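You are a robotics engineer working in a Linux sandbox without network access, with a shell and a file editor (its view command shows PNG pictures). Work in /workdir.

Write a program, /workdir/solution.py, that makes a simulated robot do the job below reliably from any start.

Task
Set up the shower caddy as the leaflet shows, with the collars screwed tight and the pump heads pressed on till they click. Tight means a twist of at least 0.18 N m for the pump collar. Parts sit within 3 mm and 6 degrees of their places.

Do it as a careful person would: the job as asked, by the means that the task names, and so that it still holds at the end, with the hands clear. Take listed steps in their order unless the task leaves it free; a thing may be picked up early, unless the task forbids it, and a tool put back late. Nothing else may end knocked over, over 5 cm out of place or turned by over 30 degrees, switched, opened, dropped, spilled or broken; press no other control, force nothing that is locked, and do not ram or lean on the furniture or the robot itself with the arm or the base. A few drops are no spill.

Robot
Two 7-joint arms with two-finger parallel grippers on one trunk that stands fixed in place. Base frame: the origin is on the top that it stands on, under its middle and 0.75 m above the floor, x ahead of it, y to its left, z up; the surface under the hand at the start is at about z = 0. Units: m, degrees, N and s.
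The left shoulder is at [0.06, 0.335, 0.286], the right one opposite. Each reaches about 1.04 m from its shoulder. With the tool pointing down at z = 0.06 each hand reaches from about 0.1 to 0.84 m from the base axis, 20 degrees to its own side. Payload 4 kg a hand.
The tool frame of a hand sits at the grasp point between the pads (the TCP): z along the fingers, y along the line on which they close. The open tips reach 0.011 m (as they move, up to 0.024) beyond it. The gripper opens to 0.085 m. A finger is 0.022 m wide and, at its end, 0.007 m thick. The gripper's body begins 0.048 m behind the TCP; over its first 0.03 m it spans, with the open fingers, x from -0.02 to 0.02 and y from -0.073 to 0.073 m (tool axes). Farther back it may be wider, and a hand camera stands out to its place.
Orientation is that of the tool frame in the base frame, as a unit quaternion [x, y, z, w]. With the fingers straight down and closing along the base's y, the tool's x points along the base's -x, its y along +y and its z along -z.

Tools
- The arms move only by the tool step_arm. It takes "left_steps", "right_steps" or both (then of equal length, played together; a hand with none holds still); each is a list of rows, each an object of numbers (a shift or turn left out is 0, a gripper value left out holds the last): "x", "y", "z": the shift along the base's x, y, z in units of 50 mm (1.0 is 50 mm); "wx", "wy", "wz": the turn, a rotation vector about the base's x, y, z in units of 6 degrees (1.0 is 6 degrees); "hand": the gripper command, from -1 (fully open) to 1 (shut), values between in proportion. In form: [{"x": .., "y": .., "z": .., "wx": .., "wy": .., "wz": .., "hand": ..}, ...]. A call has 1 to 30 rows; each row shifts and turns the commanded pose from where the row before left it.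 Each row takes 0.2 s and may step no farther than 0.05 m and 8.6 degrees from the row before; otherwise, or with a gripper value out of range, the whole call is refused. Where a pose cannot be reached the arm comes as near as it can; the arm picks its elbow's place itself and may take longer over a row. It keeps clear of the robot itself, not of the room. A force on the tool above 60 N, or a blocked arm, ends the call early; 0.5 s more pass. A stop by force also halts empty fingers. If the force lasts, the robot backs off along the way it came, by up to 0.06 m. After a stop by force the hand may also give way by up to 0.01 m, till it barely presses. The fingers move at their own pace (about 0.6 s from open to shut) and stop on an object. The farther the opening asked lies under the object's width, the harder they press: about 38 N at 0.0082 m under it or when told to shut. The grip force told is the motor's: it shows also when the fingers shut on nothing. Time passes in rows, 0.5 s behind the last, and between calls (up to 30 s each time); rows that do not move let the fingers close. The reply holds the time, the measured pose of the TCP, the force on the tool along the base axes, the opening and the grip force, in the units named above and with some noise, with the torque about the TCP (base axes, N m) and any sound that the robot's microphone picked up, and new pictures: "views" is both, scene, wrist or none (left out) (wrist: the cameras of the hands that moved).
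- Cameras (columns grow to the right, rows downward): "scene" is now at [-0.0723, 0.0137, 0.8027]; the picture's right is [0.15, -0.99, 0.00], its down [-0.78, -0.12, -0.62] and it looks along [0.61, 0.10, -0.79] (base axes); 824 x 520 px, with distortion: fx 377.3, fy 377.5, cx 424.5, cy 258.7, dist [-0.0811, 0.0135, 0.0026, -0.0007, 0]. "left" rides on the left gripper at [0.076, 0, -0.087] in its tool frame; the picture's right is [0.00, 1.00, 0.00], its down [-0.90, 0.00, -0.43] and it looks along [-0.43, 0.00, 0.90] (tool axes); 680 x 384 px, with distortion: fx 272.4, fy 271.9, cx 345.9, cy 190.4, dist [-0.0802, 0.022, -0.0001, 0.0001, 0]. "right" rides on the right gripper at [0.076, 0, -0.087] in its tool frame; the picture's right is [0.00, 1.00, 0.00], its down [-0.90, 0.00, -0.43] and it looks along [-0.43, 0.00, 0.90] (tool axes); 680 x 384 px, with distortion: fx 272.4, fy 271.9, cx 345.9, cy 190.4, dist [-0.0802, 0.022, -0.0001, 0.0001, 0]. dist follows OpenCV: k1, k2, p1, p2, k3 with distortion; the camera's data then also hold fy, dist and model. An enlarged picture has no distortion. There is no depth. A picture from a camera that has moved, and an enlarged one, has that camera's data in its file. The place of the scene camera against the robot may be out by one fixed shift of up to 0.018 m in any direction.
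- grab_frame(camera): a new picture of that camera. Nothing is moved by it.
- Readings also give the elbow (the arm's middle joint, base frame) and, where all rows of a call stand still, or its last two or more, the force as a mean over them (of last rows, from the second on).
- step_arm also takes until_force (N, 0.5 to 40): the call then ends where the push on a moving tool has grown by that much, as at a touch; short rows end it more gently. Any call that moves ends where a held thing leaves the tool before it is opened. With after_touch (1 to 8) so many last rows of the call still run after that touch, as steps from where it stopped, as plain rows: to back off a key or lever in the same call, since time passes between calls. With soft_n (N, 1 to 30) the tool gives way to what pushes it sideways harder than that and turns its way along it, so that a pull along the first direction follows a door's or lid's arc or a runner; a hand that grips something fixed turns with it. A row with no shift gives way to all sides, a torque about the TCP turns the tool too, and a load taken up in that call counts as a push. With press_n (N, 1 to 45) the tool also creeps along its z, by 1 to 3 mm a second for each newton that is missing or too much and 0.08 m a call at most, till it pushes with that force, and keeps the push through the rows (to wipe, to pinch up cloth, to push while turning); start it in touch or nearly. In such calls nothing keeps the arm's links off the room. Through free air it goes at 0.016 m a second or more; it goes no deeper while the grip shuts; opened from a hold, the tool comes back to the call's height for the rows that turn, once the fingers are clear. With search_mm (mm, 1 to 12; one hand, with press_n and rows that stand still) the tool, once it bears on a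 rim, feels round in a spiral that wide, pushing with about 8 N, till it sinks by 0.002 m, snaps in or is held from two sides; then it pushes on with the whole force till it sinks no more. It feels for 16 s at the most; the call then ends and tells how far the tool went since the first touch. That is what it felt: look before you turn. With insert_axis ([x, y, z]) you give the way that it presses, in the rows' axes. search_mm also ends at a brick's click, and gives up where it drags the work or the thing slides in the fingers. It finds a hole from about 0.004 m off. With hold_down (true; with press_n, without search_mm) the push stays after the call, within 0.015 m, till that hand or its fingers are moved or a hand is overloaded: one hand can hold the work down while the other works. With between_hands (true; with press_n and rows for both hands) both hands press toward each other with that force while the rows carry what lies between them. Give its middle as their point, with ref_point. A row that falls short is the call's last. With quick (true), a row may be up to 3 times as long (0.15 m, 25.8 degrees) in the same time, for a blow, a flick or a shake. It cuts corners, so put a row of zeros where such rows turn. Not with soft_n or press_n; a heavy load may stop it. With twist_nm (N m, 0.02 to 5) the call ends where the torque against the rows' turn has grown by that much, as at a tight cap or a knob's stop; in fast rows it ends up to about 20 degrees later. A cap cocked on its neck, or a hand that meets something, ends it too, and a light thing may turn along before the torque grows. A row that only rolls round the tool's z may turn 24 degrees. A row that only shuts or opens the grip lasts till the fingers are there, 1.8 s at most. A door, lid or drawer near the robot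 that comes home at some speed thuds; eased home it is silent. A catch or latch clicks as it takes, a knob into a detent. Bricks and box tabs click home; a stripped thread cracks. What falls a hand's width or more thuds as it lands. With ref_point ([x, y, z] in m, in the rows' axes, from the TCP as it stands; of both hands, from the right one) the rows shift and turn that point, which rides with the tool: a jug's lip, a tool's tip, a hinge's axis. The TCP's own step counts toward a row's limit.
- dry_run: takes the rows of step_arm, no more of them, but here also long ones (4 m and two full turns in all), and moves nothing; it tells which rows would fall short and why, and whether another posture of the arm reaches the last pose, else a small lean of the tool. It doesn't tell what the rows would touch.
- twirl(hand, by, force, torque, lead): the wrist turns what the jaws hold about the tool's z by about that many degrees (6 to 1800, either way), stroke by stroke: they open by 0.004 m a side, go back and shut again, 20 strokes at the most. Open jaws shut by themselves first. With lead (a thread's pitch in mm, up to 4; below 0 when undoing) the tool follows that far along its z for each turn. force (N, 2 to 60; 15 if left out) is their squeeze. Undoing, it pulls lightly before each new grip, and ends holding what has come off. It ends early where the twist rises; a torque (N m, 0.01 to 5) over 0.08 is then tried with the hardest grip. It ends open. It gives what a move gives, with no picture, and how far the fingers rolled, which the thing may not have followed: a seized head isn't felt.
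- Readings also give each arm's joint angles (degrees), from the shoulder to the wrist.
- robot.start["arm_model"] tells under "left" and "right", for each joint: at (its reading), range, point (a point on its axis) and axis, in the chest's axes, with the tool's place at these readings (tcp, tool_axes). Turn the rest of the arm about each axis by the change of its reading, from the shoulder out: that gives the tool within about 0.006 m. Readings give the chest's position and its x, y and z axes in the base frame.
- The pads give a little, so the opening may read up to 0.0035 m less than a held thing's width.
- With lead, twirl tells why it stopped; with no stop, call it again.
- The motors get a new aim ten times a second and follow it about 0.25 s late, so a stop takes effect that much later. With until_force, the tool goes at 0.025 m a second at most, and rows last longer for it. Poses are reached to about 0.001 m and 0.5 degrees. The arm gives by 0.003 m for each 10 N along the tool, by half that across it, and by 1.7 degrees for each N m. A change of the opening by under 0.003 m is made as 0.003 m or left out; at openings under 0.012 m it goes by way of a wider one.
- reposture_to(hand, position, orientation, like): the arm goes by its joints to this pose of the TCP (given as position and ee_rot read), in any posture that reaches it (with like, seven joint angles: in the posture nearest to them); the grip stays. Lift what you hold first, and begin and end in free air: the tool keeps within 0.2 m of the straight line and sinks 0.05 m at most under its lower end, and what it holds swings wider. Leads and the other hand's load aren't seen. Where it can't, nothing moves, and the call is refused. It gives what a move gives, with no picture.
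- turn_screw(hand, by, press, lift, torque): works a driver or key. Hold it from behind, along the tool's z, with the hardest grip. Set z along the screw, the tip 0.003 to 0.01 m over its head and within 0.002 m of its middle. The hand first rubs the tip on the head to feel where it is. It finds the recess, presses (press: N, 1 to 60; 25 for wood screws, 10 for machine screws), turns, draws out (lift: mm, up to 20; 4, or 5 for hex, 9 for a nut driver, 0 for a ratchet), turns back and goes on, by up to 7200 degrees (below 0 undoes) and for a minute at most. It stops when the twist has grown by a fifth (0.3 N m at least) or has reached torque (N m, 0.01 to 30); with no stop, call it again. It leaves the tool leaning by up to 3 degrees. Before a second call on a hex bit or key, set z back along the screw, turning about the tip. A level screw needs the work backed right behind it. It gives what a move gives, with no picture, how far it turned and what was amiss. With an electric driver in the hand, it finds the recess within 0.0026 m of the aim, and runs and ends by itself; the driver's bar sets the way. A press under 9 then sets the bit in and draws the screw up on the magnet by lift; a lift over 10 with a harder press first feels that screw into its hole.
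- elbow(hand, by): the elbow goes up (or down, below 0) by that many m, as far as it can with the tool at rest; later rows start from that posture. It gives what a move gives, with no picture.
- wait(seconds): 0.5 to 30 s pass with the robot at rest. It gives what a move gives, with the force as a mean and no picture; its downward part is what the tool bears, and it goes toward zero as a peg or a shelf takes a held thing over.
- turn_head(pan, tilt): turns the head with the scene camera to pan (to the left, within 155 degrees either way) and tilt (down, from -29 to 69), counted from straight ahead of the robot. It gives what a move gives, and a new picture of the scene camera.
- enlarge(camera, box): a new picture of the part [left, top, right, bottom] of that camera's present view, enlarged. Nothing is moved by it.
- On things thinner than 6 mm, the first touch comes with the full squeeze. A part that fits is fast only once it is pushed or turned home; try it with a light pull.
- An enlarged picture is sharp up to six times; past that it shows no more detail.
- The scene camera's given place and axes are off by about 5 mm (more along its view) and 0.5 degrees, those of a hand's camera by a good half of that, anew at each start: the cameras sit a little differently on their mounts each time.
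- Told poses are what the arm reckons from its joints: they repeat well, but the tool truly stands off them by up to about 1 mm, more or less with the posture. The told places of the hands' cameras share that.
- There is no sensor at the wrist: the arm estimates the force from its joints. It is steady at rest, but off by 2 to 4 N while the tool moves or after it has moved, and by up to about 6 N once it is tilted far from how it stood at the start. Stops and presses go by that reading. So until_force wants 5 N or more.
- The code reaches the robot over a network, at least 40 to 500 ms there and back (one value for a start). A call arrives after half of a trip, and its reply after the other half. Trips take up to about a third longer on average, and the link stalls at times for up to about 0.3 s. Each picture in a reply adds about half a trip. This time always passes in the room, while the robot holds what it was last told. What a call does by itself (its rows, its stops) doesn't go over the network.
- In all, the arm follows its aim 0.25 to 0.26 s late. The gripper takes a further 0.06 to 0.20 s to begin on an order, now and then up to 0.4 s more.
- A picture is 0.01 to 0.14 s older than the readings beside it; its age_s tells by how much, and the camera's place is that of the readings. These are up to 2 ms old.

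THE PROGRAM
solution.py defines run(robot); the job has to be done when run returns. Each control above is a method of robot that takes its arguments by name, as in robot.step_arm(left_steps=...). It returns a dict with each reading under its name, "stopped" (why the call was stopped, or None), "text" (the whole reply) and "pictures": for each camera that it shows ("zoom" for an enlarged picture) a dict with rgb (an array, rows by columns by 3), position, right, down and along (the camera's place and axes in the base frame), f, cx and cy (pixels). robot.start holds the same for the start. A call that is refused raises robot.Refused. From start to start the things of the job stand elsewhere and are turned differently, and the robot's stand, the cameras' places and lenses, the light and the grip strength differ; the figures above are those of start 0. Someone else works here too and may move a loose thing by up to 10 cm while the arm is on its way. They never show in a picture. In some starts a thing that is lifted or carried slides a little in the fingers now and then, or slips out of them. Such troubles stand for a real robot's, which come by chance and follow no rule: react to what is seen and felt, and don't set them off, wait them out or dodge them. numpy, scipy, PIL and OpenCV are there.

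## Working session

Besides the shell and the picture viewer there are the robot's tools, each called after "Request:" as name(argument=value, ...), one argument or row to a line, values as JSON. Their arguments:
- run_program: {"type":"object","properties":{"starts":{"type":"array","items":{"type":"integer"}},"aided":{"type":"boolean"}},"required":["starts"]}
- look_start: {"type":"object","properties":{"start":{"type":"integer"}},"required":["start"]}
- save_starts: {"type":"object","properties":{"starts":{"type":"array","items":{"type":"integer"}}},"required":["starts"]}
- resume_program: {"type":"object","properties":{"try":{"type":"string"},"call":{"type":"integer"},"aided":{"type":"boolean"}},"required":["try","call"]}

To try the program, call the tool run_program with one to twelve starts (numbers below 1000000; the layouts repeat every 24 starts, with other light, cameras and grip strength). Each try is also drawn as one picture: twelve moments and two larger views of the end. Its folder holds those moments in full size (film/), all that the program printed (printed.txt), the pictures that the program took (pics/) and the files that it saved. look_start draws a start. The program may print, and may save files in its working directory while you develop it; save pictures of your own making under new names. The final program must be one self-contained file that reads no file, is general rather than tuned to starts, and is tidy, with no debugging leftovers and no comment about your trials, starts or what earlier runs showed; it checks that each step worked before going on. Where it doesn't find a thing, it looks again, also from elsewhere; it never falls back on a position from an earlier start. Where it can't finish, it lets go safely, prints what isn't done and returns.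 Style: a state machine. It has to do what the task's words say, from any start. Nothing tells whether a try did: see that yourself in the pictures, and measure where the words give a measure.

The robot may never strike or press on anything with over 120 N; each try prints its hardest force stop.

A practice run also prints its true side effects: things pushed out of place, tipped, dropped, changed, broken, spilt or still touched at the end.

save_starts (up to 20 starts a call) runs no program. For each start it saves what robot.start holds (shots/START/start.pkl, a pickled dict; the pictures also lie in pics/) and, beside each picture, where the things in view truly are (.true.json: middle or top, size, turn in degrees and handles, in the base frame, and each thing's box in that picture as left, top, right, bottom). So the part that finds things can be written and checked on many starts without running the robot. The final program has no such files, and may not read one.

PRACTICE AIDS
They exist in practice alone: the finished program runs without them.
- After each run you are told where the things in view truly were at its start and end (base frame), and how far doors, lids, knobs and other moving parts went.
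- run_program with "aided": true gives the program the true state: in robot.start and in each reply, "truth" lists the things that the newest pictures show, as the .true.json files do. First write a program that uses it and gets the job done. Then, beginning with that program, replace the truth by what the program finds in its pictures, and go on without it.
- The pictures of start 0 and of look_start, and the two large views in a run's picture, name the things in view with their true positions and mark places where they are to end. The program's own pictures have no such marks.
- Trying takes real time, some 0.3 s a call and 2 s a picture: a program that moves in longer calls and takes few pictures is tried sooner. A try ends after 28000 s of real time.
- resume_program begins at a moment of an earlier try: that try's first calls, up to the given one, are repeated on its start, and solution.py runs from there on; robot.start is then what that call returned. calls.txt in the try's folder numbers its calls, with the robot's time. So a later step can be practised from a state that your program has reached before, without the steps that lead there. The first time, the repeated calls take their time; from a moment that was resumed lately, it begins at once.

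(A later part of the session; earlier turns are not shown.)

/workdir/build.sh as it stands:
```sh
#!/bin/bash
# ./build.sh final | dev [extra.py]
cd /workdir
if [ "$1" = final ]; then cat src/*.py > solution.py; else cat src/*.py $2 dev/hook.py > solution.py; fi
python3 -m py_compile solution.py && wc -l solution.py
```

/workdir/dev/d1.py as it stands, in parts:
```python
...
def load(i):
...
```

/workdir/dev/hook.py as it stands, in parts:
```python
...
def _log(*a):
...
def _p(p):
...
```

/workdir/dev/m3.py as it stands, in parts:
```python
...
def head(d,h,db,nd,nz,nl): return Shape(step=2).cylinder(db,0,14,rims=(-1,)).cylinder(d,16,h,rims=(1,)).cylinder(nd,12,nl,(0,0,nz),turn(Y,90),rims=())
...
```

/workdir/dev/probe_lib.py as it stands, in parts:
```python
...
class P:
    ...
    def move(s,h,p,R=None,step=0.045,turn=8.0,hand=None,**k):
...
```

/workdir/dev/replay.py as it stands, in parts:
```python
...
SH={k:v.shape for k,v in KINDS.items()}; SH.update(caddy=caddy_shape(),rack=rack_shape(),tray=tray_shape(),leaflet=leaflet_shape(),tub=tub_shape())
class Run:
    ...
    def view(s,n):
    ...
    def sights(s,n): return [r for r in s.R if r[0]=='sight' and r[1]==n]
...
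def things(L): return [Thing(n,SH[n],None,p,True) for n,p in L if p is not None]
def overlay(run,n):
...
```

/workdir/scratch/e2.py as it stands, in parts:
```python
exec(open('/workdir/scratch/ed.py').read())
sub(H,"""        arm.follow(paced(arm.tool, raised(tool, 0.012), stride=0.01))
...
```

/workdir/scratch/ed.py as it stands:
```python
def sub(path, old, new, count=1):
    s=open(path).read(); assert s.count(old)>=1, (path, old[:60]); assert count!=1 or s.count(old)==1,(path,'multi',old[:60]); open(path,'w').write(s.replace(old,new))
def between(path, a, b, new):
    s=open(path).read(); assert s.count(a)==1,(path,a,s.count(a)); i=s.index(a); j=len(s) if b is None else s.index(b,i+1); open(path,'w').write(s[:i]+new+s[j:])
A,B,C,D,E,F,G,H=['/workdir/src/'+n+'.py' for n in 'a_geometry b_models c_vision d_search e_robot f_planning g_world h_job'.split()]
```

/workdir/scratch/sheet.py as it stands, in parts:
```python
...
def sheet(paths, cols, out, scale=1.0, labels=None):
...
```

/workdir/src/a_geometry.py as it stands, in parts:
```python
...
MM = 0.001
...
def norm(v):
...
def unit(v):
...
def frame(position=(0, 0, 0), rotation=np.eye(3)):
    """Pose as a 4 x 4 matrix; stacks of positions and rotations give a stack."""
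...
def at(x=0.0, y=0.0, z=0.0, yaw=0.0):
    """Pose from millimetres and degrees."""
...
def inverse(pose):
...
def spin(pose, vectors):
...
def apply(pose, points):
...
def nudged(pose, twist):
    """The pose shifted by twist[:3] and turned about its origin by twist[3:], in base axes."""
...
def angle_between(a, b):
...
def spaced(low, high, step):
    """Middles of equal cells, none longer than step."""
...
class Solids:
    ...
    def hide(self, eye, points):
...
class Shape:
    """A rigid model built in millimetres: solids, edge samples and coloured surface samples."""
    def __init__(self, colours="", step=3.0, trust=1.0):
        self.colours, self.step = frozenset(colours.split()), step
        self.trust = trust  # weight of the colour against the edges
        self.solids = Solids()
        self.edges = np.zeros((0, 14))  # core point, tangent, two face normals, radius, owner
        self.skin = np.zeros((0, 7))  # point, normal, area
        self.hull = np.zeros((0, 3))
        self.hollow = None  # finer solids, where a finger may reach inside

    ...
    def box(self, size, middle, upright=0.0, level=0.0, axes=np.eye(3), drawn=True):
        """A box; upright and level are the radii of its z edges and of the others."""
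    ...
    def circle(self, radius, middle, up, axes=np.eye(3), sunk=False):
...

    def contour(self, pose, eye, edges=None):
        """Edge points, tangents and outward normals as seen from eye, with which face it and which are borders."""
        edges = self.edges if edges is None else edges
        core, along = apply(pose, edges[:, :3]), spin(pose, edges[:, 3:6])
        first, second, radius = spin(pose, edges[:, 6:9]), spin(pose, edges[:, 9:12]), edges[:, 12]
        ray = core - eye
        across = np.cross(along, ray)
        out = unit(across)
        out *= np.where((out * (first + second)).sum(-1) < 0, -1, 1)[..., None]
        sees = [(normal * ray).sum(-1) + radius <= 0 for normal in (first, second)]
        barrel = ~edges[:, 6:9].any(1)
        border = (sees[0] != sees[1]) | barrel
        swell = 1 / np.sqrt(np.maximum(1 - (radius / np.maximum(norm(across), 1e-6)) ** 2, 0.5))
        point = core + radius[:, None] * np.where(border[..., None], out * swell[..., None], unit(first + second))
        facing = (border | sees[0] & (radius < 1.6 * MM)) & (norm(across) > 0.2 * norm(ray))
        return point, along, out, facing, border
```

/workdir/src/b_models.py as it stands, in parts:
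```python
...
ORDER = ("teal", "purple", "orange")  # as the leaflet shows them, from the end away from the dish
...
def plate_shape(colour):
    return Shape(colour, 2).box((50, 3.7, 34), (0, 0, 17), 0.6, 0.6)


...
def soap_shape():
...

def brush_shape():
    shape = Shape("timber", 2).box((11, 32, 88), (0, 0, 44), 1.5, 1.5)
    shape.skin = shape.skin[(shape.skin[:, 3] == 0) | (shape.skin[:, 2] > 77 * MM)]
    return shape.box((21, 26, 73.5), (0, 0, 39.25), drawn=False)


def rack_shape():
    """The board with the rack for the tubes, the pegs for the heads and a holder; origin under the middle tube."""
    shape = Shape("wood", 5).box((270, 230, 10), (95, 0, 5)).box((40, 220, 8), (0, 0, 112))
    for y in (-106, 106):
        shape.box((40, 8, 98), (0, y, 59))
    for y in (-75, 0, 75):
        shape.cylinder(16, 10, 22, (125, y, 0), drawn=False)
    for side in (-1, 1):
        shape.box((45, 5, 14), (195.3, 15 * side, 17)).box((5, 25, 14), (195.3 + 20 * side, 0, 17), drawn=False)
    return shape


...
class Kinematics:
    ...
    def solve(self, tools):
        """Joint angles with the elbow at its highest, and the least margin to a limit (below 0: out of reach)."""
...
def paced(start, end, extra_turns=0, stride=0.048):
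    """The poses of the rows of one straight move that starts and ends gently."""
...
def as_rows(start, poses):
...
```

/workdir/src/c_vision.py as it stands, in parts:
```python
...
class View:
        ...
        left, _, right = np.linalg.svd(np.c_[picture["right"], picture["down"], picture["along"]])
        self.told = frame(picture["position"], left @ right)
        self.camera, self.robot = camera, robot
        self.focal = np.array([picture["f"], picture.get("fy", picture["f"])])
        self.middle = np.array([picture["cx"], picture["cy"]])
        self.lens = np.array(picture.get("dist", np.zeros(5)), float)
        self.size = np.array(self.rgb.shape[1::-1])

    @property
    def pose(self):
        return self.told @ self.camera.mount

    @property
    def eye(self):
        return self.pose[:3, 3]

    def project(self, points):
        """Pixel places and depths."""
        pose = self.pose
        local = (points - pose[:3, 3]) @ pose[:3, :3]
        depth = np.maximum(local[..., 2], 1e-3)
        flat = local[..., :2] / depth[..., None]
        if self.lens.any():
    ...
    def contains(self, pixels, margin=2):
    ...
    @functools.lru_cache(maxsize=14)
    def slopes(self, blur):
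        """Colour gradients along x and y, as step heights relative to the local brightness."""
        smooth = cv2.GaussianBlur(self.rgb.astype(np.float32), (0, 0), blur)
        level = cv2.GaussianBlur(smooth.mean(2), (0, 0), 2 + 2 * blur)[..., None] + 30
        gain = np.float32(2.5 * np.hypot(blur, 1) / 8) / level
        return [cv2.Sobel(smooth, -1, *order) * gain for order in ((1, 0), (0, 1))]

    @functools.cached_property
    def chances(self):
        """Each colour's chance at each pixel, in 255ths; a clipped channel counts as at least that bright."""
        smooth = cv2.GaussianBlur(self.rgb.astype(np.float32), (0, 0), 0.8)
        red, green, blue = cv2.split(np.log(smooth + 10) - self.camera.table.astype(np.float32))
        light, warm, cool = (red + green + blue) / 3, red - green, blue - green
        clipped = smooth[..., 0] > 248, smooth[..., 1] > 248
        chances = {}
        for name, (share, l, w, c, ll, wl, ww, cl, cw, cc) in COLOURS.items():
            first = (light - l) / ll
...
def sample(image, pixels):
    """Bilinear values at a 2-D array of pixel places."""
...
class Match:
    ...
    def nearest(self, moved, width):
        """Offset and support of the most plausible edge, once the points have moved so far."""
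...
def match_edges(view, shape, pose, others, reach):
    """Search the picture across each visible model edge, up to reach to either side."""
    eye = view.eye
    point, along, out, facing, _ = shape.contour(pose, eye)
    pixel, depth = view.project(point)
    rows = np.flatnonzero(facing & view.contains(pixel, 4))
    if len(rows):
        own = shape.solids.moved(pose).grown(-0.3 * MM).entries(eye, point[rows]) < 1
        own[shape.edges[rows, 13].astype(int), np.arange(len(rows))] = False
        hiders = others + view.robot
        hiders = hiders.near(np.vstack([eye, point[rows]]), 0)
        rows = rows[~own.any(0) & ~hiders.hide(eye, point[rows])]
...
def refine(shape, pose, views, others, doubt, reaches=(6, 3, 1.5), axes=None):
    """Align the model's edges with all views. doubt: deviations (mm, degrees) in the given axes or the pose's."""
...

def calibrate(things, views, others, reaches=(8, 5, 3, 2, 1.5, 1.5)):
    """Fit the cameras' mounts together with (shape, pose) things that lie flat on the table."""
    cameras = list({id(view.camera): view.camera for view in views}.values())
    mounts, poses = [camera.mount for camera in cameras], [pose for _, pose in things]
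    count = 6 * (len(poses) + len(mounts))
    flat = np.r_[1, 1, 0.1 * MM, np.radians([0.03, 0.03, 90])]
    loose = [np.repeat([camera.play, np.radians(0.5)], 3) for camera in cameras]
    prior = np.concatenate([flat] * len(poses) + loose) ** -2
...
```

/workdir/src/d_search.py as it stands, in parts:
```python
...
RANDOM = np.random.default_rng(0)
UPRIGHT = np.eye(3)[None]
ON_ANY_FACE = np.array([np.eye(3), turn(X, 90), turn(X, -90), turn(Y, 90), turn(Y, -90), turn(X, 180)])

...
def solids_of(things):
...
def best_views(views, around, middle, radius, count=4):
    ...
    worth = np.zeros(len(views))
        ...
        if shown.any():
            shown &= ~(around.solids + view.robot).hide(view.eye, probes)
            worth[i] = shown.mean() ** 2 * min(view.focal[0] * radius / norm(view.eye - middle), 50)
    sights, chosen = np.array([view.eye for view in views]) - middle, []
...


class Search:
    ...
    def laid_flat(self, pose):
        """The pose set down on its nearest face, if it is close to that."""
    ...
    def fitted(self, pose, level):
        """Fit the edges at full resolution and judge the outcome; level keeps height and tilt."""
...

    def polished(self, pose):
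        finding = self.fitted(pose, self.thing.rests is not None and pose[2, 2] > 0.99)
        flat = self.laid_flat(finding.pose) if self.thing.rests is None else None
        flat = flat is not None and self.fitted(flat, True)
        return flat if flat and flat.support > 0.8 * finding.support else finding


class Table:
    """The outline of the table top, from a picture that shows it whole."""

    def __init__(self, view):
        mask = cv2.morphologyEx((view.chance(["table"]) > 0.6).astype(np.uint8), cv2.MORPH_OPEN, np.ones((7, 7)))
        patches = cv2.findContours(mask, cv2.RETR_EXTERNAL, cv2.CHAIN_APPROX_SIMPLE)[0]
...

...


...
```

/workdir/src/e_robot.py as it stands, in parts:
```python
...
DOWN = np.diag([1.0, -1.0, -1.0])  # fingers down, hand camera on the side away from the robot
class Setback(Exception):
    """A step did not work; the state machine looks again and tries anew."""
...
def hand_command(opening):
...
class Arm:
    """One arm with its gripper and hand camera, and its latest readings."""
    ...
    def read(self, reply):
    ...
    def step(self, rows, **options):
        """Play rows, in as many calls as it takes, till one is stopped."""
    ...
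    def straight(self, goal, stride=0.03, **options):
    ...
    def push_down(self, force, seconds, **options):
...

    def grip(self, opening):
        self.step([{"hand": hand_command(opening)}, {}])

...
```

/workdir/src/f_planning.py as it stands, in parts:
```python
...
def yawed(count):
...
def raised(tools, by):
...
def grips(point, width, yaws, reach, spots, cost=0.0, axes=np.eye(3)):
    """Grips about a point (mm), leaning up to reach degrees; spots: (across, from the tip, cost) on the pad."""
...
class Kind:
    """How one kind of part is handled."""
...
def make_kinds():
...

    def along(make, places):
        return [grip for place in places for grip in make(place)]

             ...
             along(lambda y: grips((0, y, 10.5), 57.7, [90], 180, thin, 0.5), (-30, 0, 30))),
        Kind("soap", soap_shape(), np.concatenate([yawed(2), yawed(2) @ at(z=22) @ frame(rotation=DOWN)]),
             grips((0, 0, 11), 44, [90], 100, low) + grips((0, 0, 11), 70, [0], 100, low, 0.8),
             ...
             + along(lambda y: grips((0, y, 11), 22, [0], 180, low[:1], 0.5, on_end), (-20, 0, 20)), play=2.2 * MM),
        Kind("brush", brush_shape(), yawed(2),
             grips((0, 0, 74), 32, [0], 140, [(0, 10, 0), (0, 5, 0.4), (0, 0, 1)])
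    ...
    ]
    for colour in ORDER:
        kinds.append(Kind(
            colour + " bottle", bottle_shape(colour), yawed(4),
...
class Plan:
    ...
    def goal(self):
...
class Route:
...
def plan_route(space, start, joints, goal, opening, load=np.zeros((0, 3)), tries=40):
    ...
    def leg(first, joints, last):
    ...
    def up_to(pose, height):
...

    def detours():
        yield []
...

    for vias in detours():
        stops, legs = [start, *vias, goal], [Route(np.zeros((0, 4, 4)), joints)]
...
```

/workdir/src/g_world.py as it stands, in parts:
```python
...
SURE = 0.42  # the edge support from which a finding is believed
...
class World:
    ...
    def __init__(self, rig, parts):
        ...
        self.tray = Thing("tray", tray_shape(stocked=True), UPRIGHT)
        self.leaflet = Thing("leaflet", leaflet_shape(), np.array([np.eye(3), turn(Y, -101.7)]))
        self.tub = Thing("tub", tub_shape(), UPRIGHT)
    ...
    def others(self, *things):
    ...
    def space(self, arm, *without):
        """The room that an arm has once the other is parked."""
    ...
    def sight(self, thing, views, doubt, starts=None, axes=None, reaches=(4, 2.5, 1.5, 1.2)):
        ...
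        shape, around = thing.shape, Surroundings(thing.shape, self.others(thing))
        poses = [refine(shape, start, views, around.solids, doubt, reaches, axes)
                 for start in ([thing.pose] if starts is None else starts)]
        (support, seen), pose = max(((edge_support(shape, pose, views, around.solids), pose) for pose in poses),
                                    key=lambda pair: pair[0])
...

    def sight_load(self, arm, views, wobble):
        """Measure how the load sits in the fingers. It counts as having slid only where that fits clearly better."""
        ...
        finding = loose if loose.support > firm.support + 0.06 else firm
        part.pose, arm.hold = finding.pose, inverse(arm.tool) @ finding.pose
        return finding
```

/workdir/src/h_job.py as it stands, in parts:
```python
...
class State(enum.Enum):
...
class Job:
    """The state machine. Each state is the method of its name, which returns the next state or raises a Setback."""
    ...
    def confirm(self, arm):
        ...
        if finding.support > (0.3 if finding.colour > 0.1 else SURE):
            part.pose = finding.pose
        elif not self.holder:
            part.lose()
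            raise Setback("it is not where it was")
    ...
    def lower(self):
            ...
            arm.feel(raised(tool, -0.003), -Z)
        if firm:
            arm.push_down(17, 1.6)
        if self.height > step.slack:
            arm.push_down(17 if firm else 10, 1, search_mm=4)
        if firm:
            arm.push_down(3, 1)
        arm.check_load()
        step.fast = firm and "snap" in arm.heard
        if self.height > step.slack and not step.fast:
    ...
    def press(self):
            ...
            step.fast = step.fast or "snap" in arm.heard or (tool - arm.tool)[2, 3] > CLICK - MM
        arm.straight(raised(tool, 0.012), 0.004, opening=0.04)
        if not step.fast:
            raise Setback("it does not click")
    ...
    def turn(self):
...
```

View /workdir/scratch/o.png

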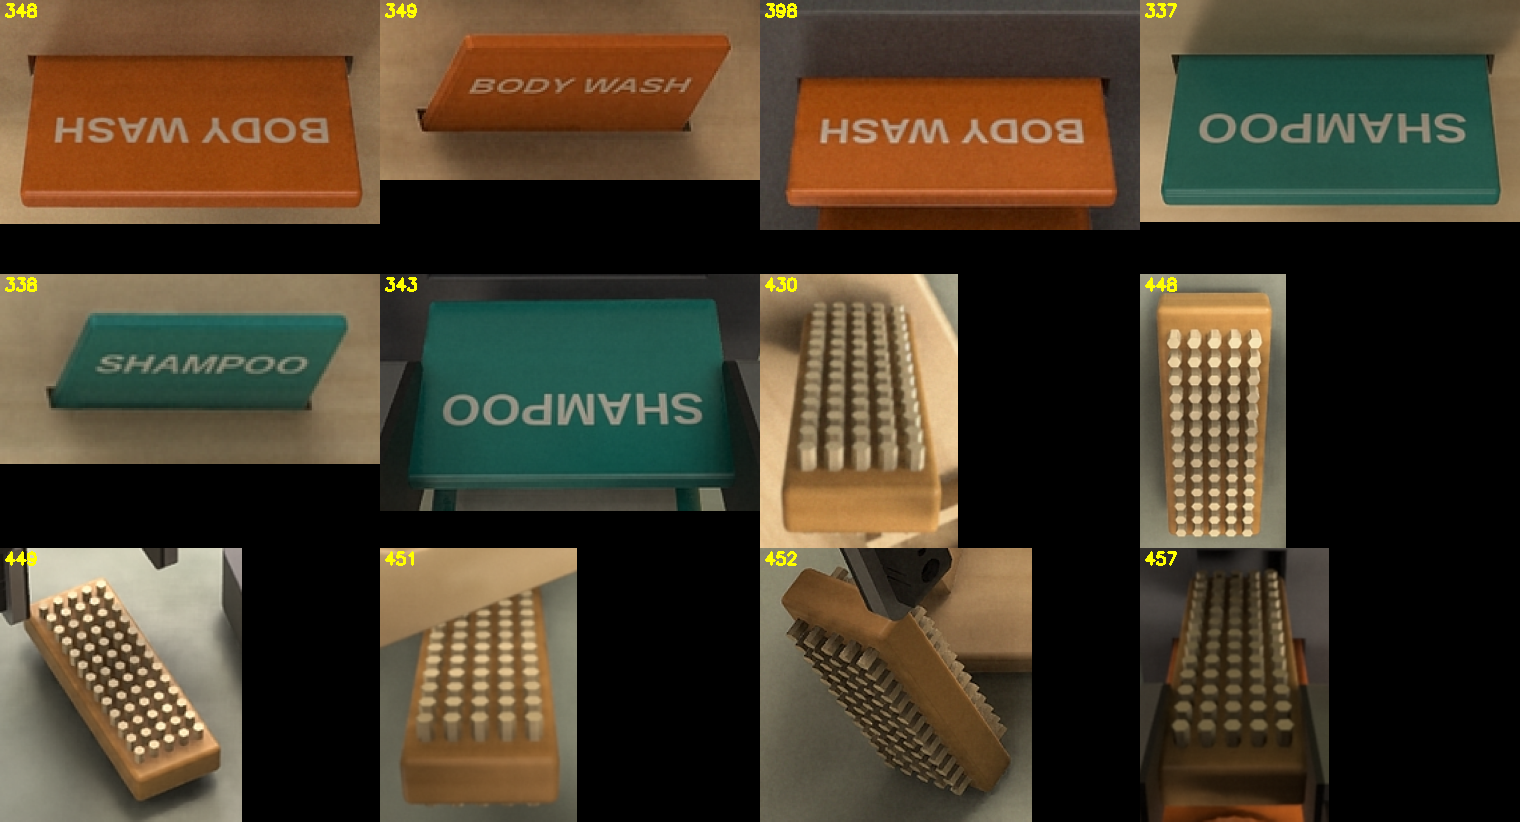

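```bash
cd /workdir; export OMP_NUM_THREADS=1 OPENBLAS_NUM_THREADS=1
cat > scratch/e3.py <<'EOF'
exec(open('/workdir/scratch/ed.py').read())
sub(A,"""        self.hull = np.zeros((0, 3))
""","""        self.marks = np.zeros((0, 9))  # point, direction, normal: where print or bristles tell which way is up
        self.hull = np.zeros((0, 3))
""")
sub(A,'''    @functools.cached_property
    def cloud(self):''','''    @property
    def upset(self):
        """The turn that puts it on its head in the same place."""
        return frame(self.middle, turn(X, 180)) @ frame(-self.middle)

    @functools.cached_property
    def cloud(self):''')
sub(A,'''    def contour(self, pose, eye, edges=None):
        """Edge points, tangents and outward normals as seen from eye, with which face it and which are borders."""
        edges = self.edges if edges is None else edges
''','''    def marked(self, along, length, face, depth, levels):
        """Lines on two opposite faces along which light and dark alternate."""
        for side, level in itertools.product((-1, 1), levels):
            points = side * depth * face + level * Z + spaced(-length / 2, length / 2, 1)[:, None] * along
            self.marks = np.vstack([self.marks, np.c_[points * MM, np.tile(np.r_[along, side * face], (len(points), 1))]])
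        return self

    def contour(self, pose, eye):
        """Edge points, tangents and outward normals as seen from eye, and which of them face it."""
        edges = self.edges
''')
sub(A,"        return point, along, out, facing, border","        return point, along, out, facing")
sub(C,"point, along, out, facing, _ = shape.contour(pose, eye)","point, along, out, facing = shape.contour(pose, eye)")
sub(B,"""    return Shape(colour, 2).box((50, 3.7, 34), (0, 0, 17), 0.6, 0.6)
""","""    return Shape(colour, 2).box((50, 3.7, 34), (0, 0, 17), 0.6, 0.6).marked(X, 40, Y, 1.9, (22, 24))
""")
sub(B,"""    return shape.box((21, 26, 73.5), (0, 0, 39.25), drawn=False)""","""    return shape.box((21, 26, 73.5), (0, 0, 39.25), drawn=False).marked(Y, 24, X, 8, (4, 5.5, 7))""")
sub(C,'''def calibrate(things,''','''def mark_support(shape, pose, view, others):
    """How much the picture varies at each of the shape's marks that shows."""
    points, along, normals = apply(pose, shape.marks[:, :3]), spin(pose, shape.marks[:, 3:6]), spin(pose, shape.marks[:, 6:])
    pixels, _ = view.project(points)
    shown = view.contains(pixels, 4) & (angle_between(normals, view.eye - points) < 72)
    shown &= ~(others + view.robot).hide(view.eye, points)
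    if not shown.any():
        return []
    tangent = view.project(points + MM * along)[0][shown] - pixels[shown]
    gx, gy = (sample(image, pixels[None, shown])[0] for image in view.slopes(1.5 if norm(tangent).mean() > 4 else 0.8))
    height = norm(gx * unit(tangent)[:, :1] + gy * unit(tangent)[:, 1:])
    return height ** 2 / (height ** 2 + 0.07 ** 2)


def upset_odds(shape, pose, views, others):
    """By how many edge points and marks the pictures favour the thing's being the other way up."""
    def evidence(pose):
        matches = filter(None, (match_edges(view, shape, pose, others, 2.5 * MM) for view in views))
        supports = [match.nearest(np.zeros(len(match.rows)), 0.8 * MM)[1] for match in matches]
        return (np.concatenate(supports + [mark_support(shape, pose, view, others) for view in views]) - 0.35).sum()
    return evidence(pose @ shape.upset) - evidence(pose)


def calibrate(things,''')
EOF
python3 scratch/e3.py; grep -n "contour(" dev/*.py src/*.py | cut -c1-140; sed -i 's/facing, *[_a-z]* *= *\([a-z]*\)\.contour/facing=\1.contour/' dev/tools.py; grep -n "contour(" dev/tools.py
cat > scratch/c4.py <<'EOF'
exec(open('/workdir/dev/offline.py').read())
from collections import defaultdict
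out=defaultdict(list)
for s in sys.argv[1:]:
    run=Run(s); seen=set()
    for r in run.R:
        if r[0]=='sight' and len(r[8])==2 and r[2]!='caddy' and (r[8][0],r[2]) not in seen:
            seen.add((r[8][0],r[2])); k=r[2].split()[-1]
            if k in ('tube','head','bottle','soap'): continue
            vs=[run.view(n) for n in r[8]]
            out[k,'held' if 'tool' in r[7] else 'free'].append((round(upset_odds(SH[r[2]],r[4],vs,solids_of(things(r[5])))),s[9:]+':'+str(r[8][0])))
for k,v in sorted(out.items()):
    v.sort(); print(k,len(v),'min',v[0][0],'med',v[len(v)//2][0],'top',[f'{a}@{b}' for a,b in v if a>-8][-22:])
EOF
python3 scratch/c4.py 018_start{1,2,4,8,13,18,19,22}
```

```text
dev/tools.py:46:                    if len(t.edges)==len(S.edges): A[:,j]=((t.contour(p,v.eye)[0][m.rows]-m.points)*m.normals).sum(1)/e
src/a_geometry.py:265:    def contour(self, pose, eye):
src/c_vision.py:160:    point, along, out, facing = shape.contour(pose, eye)
46:                    if len(t.edges)==len(S.edges): A[:,j]=((t.contour(p,v.eye)[0][m.rows]-m.points)*m.normals).sum(1)/e
('brush', 'free') 16 min -21 med 16 top ['-7@22:430', '-6@4:451', '0@18:443', '14@22:448', '16@13:402', '16@8:451', '23@2:467', '24@13:417', '28@8:466', '33@4:463', '35@22:457', '59@22:475', '63@19:434']
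('brush', 'held') 13 min -53 med -17 top ['-7@13:408', '32@18:437', '49@22:454']
('collar', 'free') 71 min -41 med -19 top ['14@1:201', '26@1:192']
('collar', 'held') 39 min -31 med -18 top ['7@1:198', '21@1:298', '32@1:242', '32@1:282', '33@1:210', '33@1:250', '33@1:290', '33@1:306', '34@1:258', '34@1:266', '34@1:274', '35@1:218', '35@1:226', '35@1:234']
('dish', 'free') 14 min -84 med -67 top []
('dish', 'held') 11 min -63 med -51 top []
('grid', 'free') 17 min -355 med -287 top ['13@13:361']
('grid', 'held') 7 min -303 med -248 top []
('plate', 'free') 44 min -128 med -52 top []
('plate', 'held') 22 min -81 med -59 top []
```

```bash
cd /workdir; export OMP_NUM_THREADS=1 OPENBLAS_NUM_THREADS=1
cat > scratch/c5.py <<'EOF'
exec(open('/workdir/dev/offline.py').read())
ims=[];lab=[]; sh=SH['brush']
for s,ns in (('19',[434,435]),('18',[437,438,443,444]),('4',[463,464]),('22',[448,449,454,455])):
    run=Run('018_start'+s)
    for n in ns:
        r=[r for r in run.sights(n) if r[2]=='brush'][0]; v=run.view(n); im=overlay(run,n); sol=solids_of(things(r[5]))
        o=[]
        for p,c in ((r[4],(255,0,0)),(r[4]@sh.upset,(255,0,255))):
            for q in v.project(apply(p,sh.marks[angle_between(spin(p,sh.marks[:,6:]),v.eye-p[:3,3])<85,:3]))[0]: cv2.circle(im,tuple(q.astype(int)),1,c,-1)
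            m=match_edges(v,sh,p,sol,2.5*MM); e=0 if m is None else (m.nearest(np.zeros(len(m.rows)),0.8*MM)[1]-.35).sum(); k=np.array(mark_support(sh,p,v,sol))
            o.append(f'e{e:.0f} m{len(k)}x{k.mean() if len(k) else 0:.2f}')
        print(s,n,o)
        px,_=v.project(apply(r[4],sh.hull)); lo=np.maximum(px.min(0)-25,0).astype(int); hi=(px.max(0)+25).astype(int)
        ims.append(im[lo[1]:hi[1],lo[0]:hi[0]].copy()); lab.append(f'{n}')
sheet([cv2.resize(i,None,fx=min(260/i.shape[1],400/i.shape[0]),fy=min(260/i.shape[1],400/i.shape[0])) for i in ims],6,'/workdir/scratch/o.png',1,lab)
EOF
python3 scratch/c5.py
```

```text
19 434 ['e31 m0x0.00', 'e31 m72x0.77']
19 435 ['e29 m0x0.00', 'e28 m72x0.82']
18 437 ['e33 m0x0.00', 'e33 m72x0.78']
18 438 ['e16 m0x0.00', 'e17 m0x0.00']
18 443 ['e46 m0x0.00', 'e46 m0x0.00']
18 444 ['e8 m0x0.00', 'e8 m0x0.00']
4 463 ['e44 m0x0.00', 'e44 m72x0.81']
4 464 ['e16 m0x0.00', 'e16 m0x0.00']
22 448 ['e63 m72x0.41', 'e62 m72x0.76']
22 449 ['e71 m72x0.79', 'e75 m72x0.60']
22 454 ['e24 m24x0.52', 'e18 m72x0.69']
22 455 ['e39 m4x0.68', 'e39 m72x0.85']
```

View /workdir/scratch/o.png

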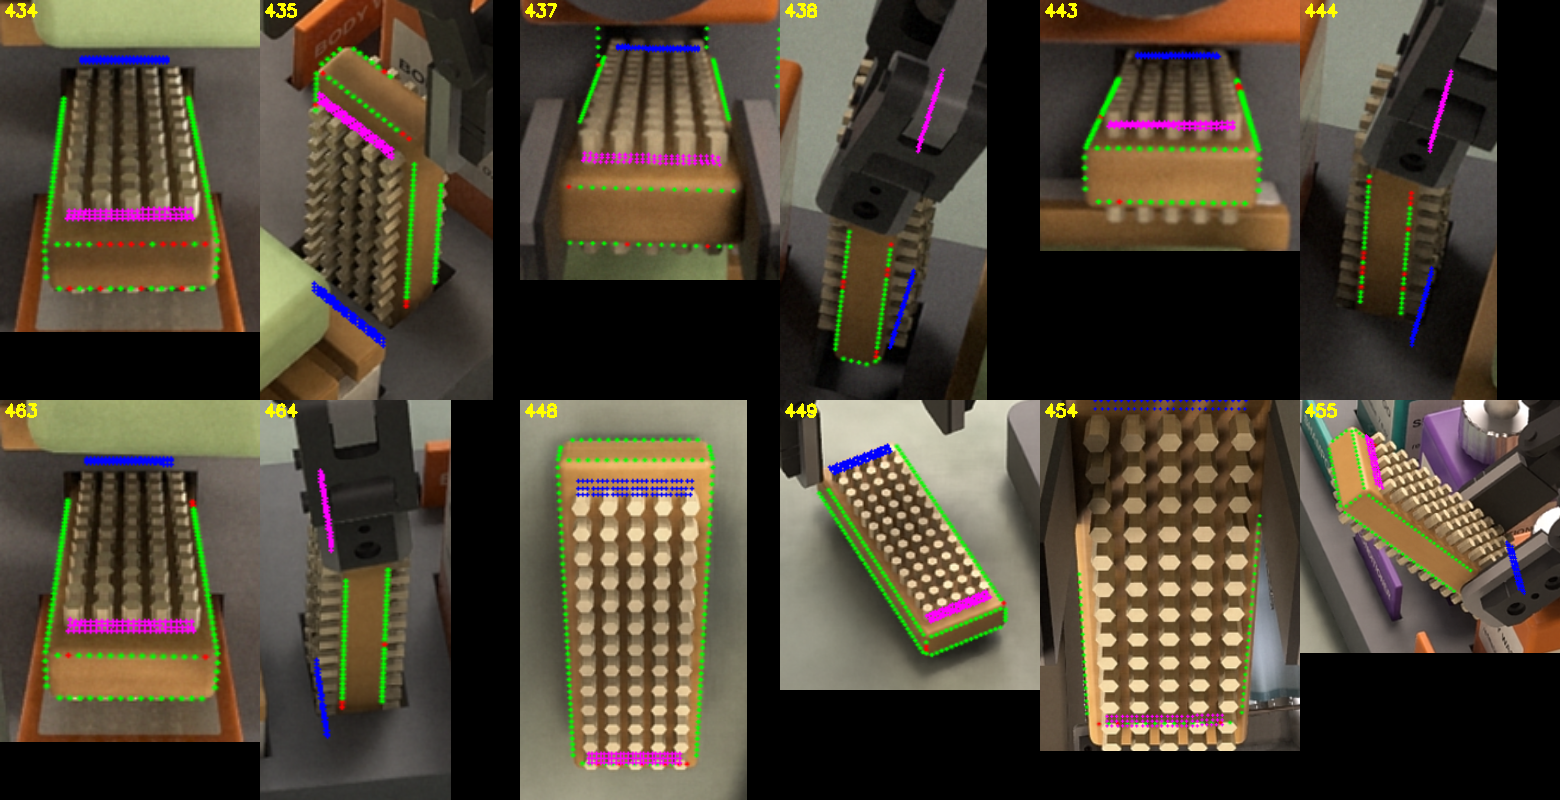

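```bash
cd /workdir; export OMP_NUM_THREADS=1 OPENBLAS_NUM_THREADS=1
cat > scratch/c5.py <<'EOF'
exec(open('/workdir/dev/offline.py').read())
ims=[];lab=[]; sh=SH['brush']
for s,ns in (('22',[475,476,457,458]),('8',[466,467]),('18',[438])):
    run=Run('018_start'+s)
    for n in ns:
        r=[r for r in run.sights(n) if r[2]=='brush'][0]; v=run.view(n); im=v.rgb[...,::-1]
        px,_=v.project(apply(r[4],sh.hull)); lo=np.maximum(px.min(0)-25,0).astype(int); hi=(px.max(0)+25).astype(int)
        ims.append(im[lo[1]:hi[1],lo[0]:hi[0]].copy()); lab.append(f'{s}:{n}')
# rectified faces
for s,ns in (('22',[448,449,444,446])):
    pass
run=Run('018_start22'); r=[r for r in run.sights(448) if r[2]=='brush'][0]
for n in (448,449,444,446):
    if n not in run.V: continue
    v=run.view(n); side=np.sign(r[4][2,0]); yy,zz=np.meshgrid(np.arange(-22,22,.25),np.arange(95,-7,-.25))
    P=np.stack([yy*0+10.5*side,yy,zz],-1)*MM; im=sample(v.rgb,v.project(apply(r[4],P.reshape(-1,3)).reshape(P.shape))[0])[...,::-1].copy()
    for z in (0,44,88): im[int((95-z)*4)]=(0,0,255)
    ims.append(im); lab.append(f'rect{n}')
sheet([cv2.resize(i,None,fx=min(260/i.shape[1],408/i.shape[0]),fy=min(260/i.shape[1],408/i.shape[0])) for i in ims],6,'/workdir/scratch/o.png',1,lab)
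EOF
python3 scratch/c5.py
```

```text
Traceback (most recent call last):
  File "/workdir/scratch/c5.py", line 10, in <module>
    for s,ns in (('22',[448,449,444,446])):
        ^^^^
ValueError: too many values to unpack (expected 2)
```

```bash
cd /workdir; export OMP_NUM_THREADS=1 OPENBLAS_NUM_THREADS=1; sed -i '10,11d' scratch/c5.py; python3 scratch/c5.py && echo ok
```

```text
ok
```

View /workdir/scratch/o.png

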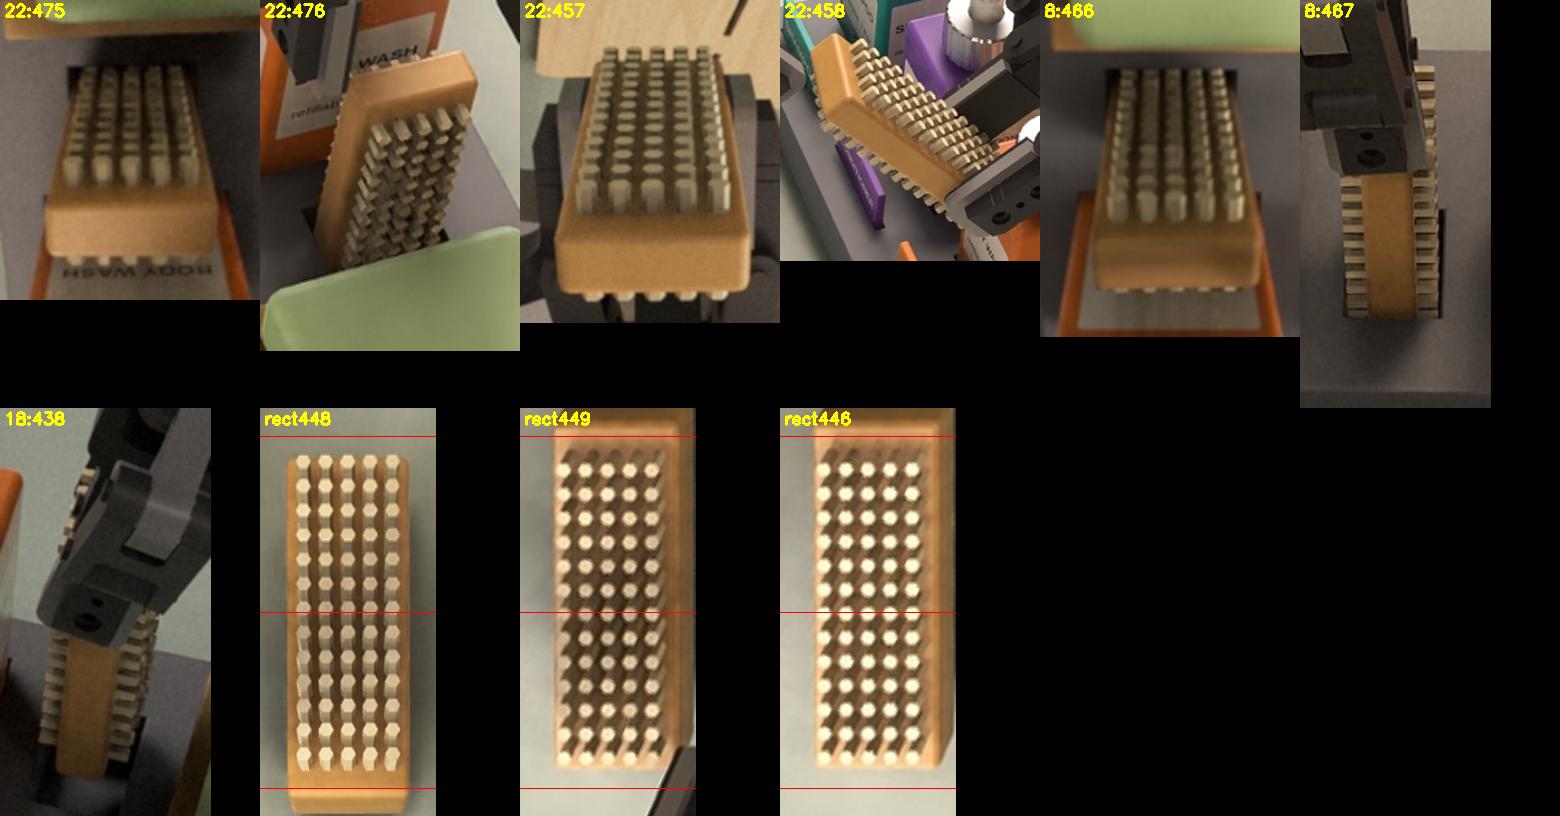

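```bash
cd /workdir; export OMP_NUM_THREADS=1 OPENBLAS_NUM_THREADS=1
cat > scratch/e4.py <<'EOF'
exec(open('/workdir/scratch/ed.py').read())
between(B,"def brush_shape():","def rack_shape():",'''def brush_shape():
    shape = Shape("timber", 2).box((11, 32, 88), (0, 0, 44), 1.5, 1.5)
    shape.skin = shape.skin[(shape.skin[:, 3] == 0) | (np.abs(shape.skin[:, 2] - 44 * MM) > 39 * MM)]
    return shape.box((21.5, 25.5, 75.5), (0, 0, 44), drawn=False)


''')
between(A,"    def marked(self","    def contour(self",'''    def lettering(self, length, depth, levels):
        """Lines of print along x on the faces at y = +-depth."""
        for side, level in itertools.product((-1, 1), levels):
            points = spaced(-length / 2, length / 2, 1)[:, None] * X + (0, side * depth, level)
            self.marks = np.vstack([self.marks, np.c_[points * MM, np.tile(side * Y, (len(points), 1))]])
        return self

''')
sub(A,"np.zeros((0, 9))  # point, direction, normal: where print or bristles tell which way is up","np.zeros((0, 6))  # point and normal of print that tells which way is up")
sub(B,".marked(X, 40, Y, 1.9, (22, 24))",".lettering(40, 1.9, (22, 24))")
sub(C,"""    points, along, normals = apply(pose, shape.marks[:, :3]), spin(pose, shape.marks[:, 3:6]), spin(pose, shape.marks[:, 6:])
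""","""    points, normals = apply(pose, shape.marks[:, :3]), spin(pose, shape.marks[:, 3:])
""")
sub(C,"view.project(points + MM * along)[0][shown]","view.project(points + MM * pose[:3, 0])[0][shown]")
# kinds
sub(F,'''        Kind("soap", soap_shape(), np.concatenate([yawed(2), yawed(2) @ at(z=22) @ frame(rotation=DOWN)]),''','''        Kind("soap", soap_shape(), either_way_up(soap_shape()),''')
between(F,'''        Kind("brush", brush_shape(), yawed(2),''','''    ]
    for colour in ORDER:''','''        Kind("brush", brush_shape(), either_way_up(brush_shape()),
             grips((0, 0, 74), 32, [0], 140, [(0, 10, 0), (0, 5, 0.4), (0, 0, 1)])
             + grips((0, 0, 45), 32, [0], 140, [(0, 4, 1)]),
             grips((0, 0, 62), 21, [90], 180, [(0, 4, 0)], 2)),
''')
sub(F,'''    def along(make, places):''','''    def either_way_up(shape):
        return np.concatenate([yawed(2), yawed(2) @ shape.upset])

    def along(make, places):''')
between(F,"    def detours():","    for vias in detours():",'''    def wander(pose):
        """A random pose higher up, perhaps farther back, to the side, leaning less or turned."""
        back, aside, upright, turned = RANDOM.random(4) < (0.4, 0.5, 0.5, 0.3)
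        shift = aside * RANDOM.normal(size=3) * (0.07, 0.07, 0) - back * RANDOM.uniform(0, 0.1) * pose[:3, 2]
        swing = np.radians(angle_between(pose[:3, 2], -Z)) * unit(np.cross(pose[:3, 2], -Z))
        pose = nudged(pose, np.r_[shift, upright * RANDOM.uniform(0.2, 1.2) * swing]) @ at(yaw=turned * RANDOM.normal() * 70)
        return up_to(pose, min(pose[2, 3] + RANDOM.uniform(0, 0.22), 0.45))

    def joins(first, last):
        joints, margins = space.kinematics.solve(np.array([first, last]))
        return margins[1] > 0 and leg(first, joints[0], last)

    def detours():
        yield []
        for height in np.arange(min(start[2, 3], goal[2, 3]) + 0.02, 0.46, 0.03):
            yield [up_to(start, height), up_to(goal, height)]
        trees = [[start]], [[goal]]  # the clear chains of poses that lead away from each end
        for side in [0, 1] * tries:
            chain, far = (tree[RANDOM.integers(len(tree))] for tree in (trees[side], trees[1 - side]))
            via = wander(chain[-1])
            if len(chain) < 4 and joins(chain[-1], via):
                trees[side].append(chain + [via])
                if joins(far[-1], via):
                    yield (chain[1:] + [via] + far[:0:-1])[::1 - 2 * side]

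''')
# search
sub(D,"""            shown &= ~(around.solids + view.robot).hide(view.eye, probes)
""","""            shown &= ~(around.solids + view.robot).hide(view.eye, probes + 0.7 * radius * unit(view.eye - middle))
""")
between(D,"    def polished(self, pose):","class Table:",'''    def polished(self, pose):
        if self.thing.rests is not None:
            return self.fitted(pose, pose[2, 2] > 0.99)
        finding = self.fitted(pose, False)
        if upset_odds(self.shape, finding.pose, self.views, self.around.solids) > UPSET * finding.pose[2, 2]:
            finding = self.fitted(finding.pose @ self.shape.upset, False)
        flat = self.laid_flat(finding.pose)
        flat = flat is not None and self.fitted(flat, True)
        return flat if flat and flat.support > 0.8 * finding.support else finding


''')
sub(D,"UPRIGHT = np.eye(3)[None]\n","UPSET = 6  # the odds from which a part is believed to be the other way up\nUPRIGHT = np.eye(3)[None]\n")
# world
sub(G,"turn(Y, -101.7)","turn(Y, -99.5)")
sub(G,"""        poses = [refine(shape, start, views, around.solids, doubt, reaches, axes)
                 for start in ([thing.pose] if starts is None else starts)]
""","""        trials = [(thing.pose, reaches[-2:])] + [(start, reaches) for start in ([thing.pose] if starts is None else starts)]
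        poses = [refine(shape, start, views, around.solids, doubt, steps, axes) for start, steps in trials]
""")
sub(G,'''    def sight_load(self, arm, views, wobble):''','''    def check_way_up(self, part, views):
        """Catch a part that has been taken for its likeness on its head."""
        if upset_odds(part.shape, part.pose, views, solids_of(self.others(part))) > UPSET:
            part.pose = part.pose @ part.shape.upset
            for arm in self.rig.arms:
                if arm.load:
                    arm.hold = inverse(arm.tool) @ part.pose
            raise Setback("it is the other way up")

    def sight_load(self, arm, views, wobble):''')
sub(G,"""        part.pose, arm.hold = finding.pose, inverse(arm.tool) @ finding.pose
        return finding""","""        part.pose, arm.hold = finding.pose, inverse(arm.tool) @ finding.pose
        if finding.support > SURE:
            self.check_way_up(part, views)
        return finding""")
sub(H,"""            part.pose = finding.pose
        elif not self.holder:""","""            part.pose = finding.pose
            world.check_way_up(part, world.views)
        elif not self.holder:""")
sub(E,'''    def grip(self, opening):''','''    def ease(self):
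        """Take back a push; till then the arm aims deeper than it stands."""
        self.push_down(2, 1.8)

    def grip(self, opening):''')
sub(H,"""        if firm:
            arm.push_down(17, 1.6)
        if self.height > step.slack:
            arm.push_down(17 if firm else 10, 1, search_mm=4)
        if firm:
            arm.push_down(3, 1)
""","""        if firm:
            arm.push_down(17, 1.6)
        stuck = self.height > step.slack
        if stuck:
            arm.push_down(17 if firm else 10, 1, search_mm=4)
        if firm or stuck:
            arm.ease()
""")
sub(H,"""        arm.straight(raised(tool, 0.012), 0.004, opening=0.04)
""","""            arm.ease()
        arm.step(as_rows(arm.tool, paced(arm.tool, raised(arm.tool, 0.01), stride=0.004)))
        arm.straight(raised(tool, 0.018), 0.01, opening=0.04)
""")
EOF
python3 scratch/e4.py; python3 scratch/c2.py; python3 scratch/c4.py 018_start{1,22}
```

```text
352 [-3.8 49.   0.9 81.5  1.2 74.3  3.7] [np.float64(0.9)]
   [ 26.  74.   0.  25. -11. 104. -27.] 10.2 0.0118 2.71 [np.float64(3.0), np.float64(-11.0), np.float64(-15.0), np.float64(-18.0)]
    [True, True, True, True, True, True] 1
   [ 40.  43.   0.  97.  22.  27. 123.] 45.4 -0.013 -0.95 [np.float64(44.0), np.float64(43.0), np.float64(42.0), np.float64(38.0)]
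    [True, True, True, True, True, True] 1
370 [  2.5  32.1   6.  121.4  -2.7  48.    5.5] [np.float64(0.6)]
   [ 26.  71.   0.  30. -10.  98. -27.] 16.0 0.0136 2.73 [np.float64(9.0), np.float64(0.0), np.float64(-13.0), np.float64(-16.0)]
    [True, True, True, True, True, True] 2
   [ 39.  43.   0.  95.  19.  29. 127.] 41.5 -0.0154 -1.36 [np.float64(41.0), np.float64(40.0), np.float64(38.0), np.float64(35.0)]
    [True, True, True, True, True, True] 1
('brush', 'free') 4 min 0 med 0 top ['0@22:430', '0@22:448', '0@22:457', '0@22:475']
('brush', 'held') 3 min 0 med 0 top ['0@22:454', '0@22:466', '0@22:469']
('collar', 'free') 17 min -29 med -21 top ['14@1:201', '26@1:192']
('collar', 'held') 20 min -31 med 33 top ['7@1:198', '21@1:298', '32@1:242', '32@1:282', '33@1:210', '33@1:250', '33@1:290', '33@1:306', '34@1:258', '34@1:266', '34@1:274', '35@1:218', '35@1:226', '35@1:234']
('dish', 'free') 2 min -72 med -61 top []
('dish', 'held') 1 min -63 med -63 top []
('grid', 'free') 2 min -347 med -296 top []
('grid', 'held') 1 min -246 med -246 top []
('plate', 'free') 6 min -126 med -41 top []
('plate', 'held') 3 min -60 med -59 top []
```

```bash
cd /workdir; cat > dev/drop.py <<'EOF'


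# ---- development only: let go of parts on the way, to practise recovery
import os as _os, re as _re, json as _json
_D = dict(left={}, armed=False)
_init0 = Job.__init__
def _only(s, robot):
    _init0(s, robot)
    plans = _json.load(open('/workdir/scratch/drop.json'))
    key = '%.4f' % robot.start['left_position'][0] + '%.4f' % robot.start['right_position'][1]
    plan = plans.get(key, plans['default']); _log('SCENARIO', key, plan)
    _D['rng'] = np.random.default_rng(abs(hash((plans['seed'], float(robot.start['left_position'][1])))) % 2**32)
    s.steps = [s.steps[int(i)] for i in plan]; s.step = s.steps[0]
    _D['left'] = dict(zip(s.steps, plan.values()))
Job.__init__ = _only
_carry0 = Job.carry
def _carry(s):
    _D['armed'] = _D['left'][s.step] > 0 and not s.move.then and s.step
    try: return _carry0(s)
    finally: _D['armed'] = False
Job.carry = _carry
_follow0 = Arm.follow
def _follow(a, poses, opening=None, settle=1):
    if _D['armed'] and a.load and len(poses) > 2:
        _D['left'][_D['armed']] -= 1
        k = int(_D['rng'].integers(1, len(poses)))
        rows = as_rows(a.tool, poses)[:k + 3]; rows[k]['hand'] = hand_command(a.width + 0.012)
        rows += [{}, {}]
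        a.step(rows); a.grip(0)
        _log('DROP', a.load.name, f'row {k}/{len(poses)}', _p(a.load.pose))
        raise Setback('dropped on purpose')
    return _follow0(a, poses, opening, settle)
Arm.follow = _follow
_after0 = Job.after
def _after(s, setback):
    if 'on purpose' in str(setback): s.step.tries = 0; return State.RECOVER
    r = _after0(s, setback)
    if s.step.tries > 5 and s.surveyed and not s.holder:
        _log('GIVEUP', s.step.kind.name); print('GIVEUP', s.step.kind.name); gone = s.step
        s.steps = [t for t in s.steps if t is not gone and t.guide is not gone]; s.step = s.steps[0]; s.given_up = False
    return r
Job.after = _after
EOF
cat > dev/scen.py <<'EOF'
import sys,json,pickle
S=dict(A={0:1,1:1,2:1,3:2,4:2,5:1}, B={0:0,1:0,3:0,4:0,6:3,9:2,10:2}, C={1:0,12:1,13:2,14:1,15:1,16:1,17:1,18:2},
       T={0:0,1:0,2:0,3:2,4:2,5:2}, P={0:0,2:0,12:2,13:2,14:2}, H={0:0,1:0,2:0,3:0,4:0,5:0,9:2,10:2,11:2}, F={i:0 for i in range(19)})
out={'default':S['F'],'seed':int(sys.argv[1])}
for a in sys.argv[2:]:
    st=pickle.load(open(f'/workdir/shots/{a[1:]}/start.pkl','rb')); out['%.4f'%st['left_position'][0]+'%.4f'%st['right_position'][1]]=S[a[0]]
json.dump(out,open('/workdir/scratch/drop.json','w')); print(len(out)-2,'scenarios')
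EOF
python3 dev/scen.py 1 A3 A7 A10 B5 B6 B14 C11 C16 C20; ./build.sh dev dev/drop.py; free -m | head -2
```

```text
9 scenarios
2721 solution.py
               total        used        free      shared  buff/cache   available
Mem:            3984         335        3395          13         482        3648
```

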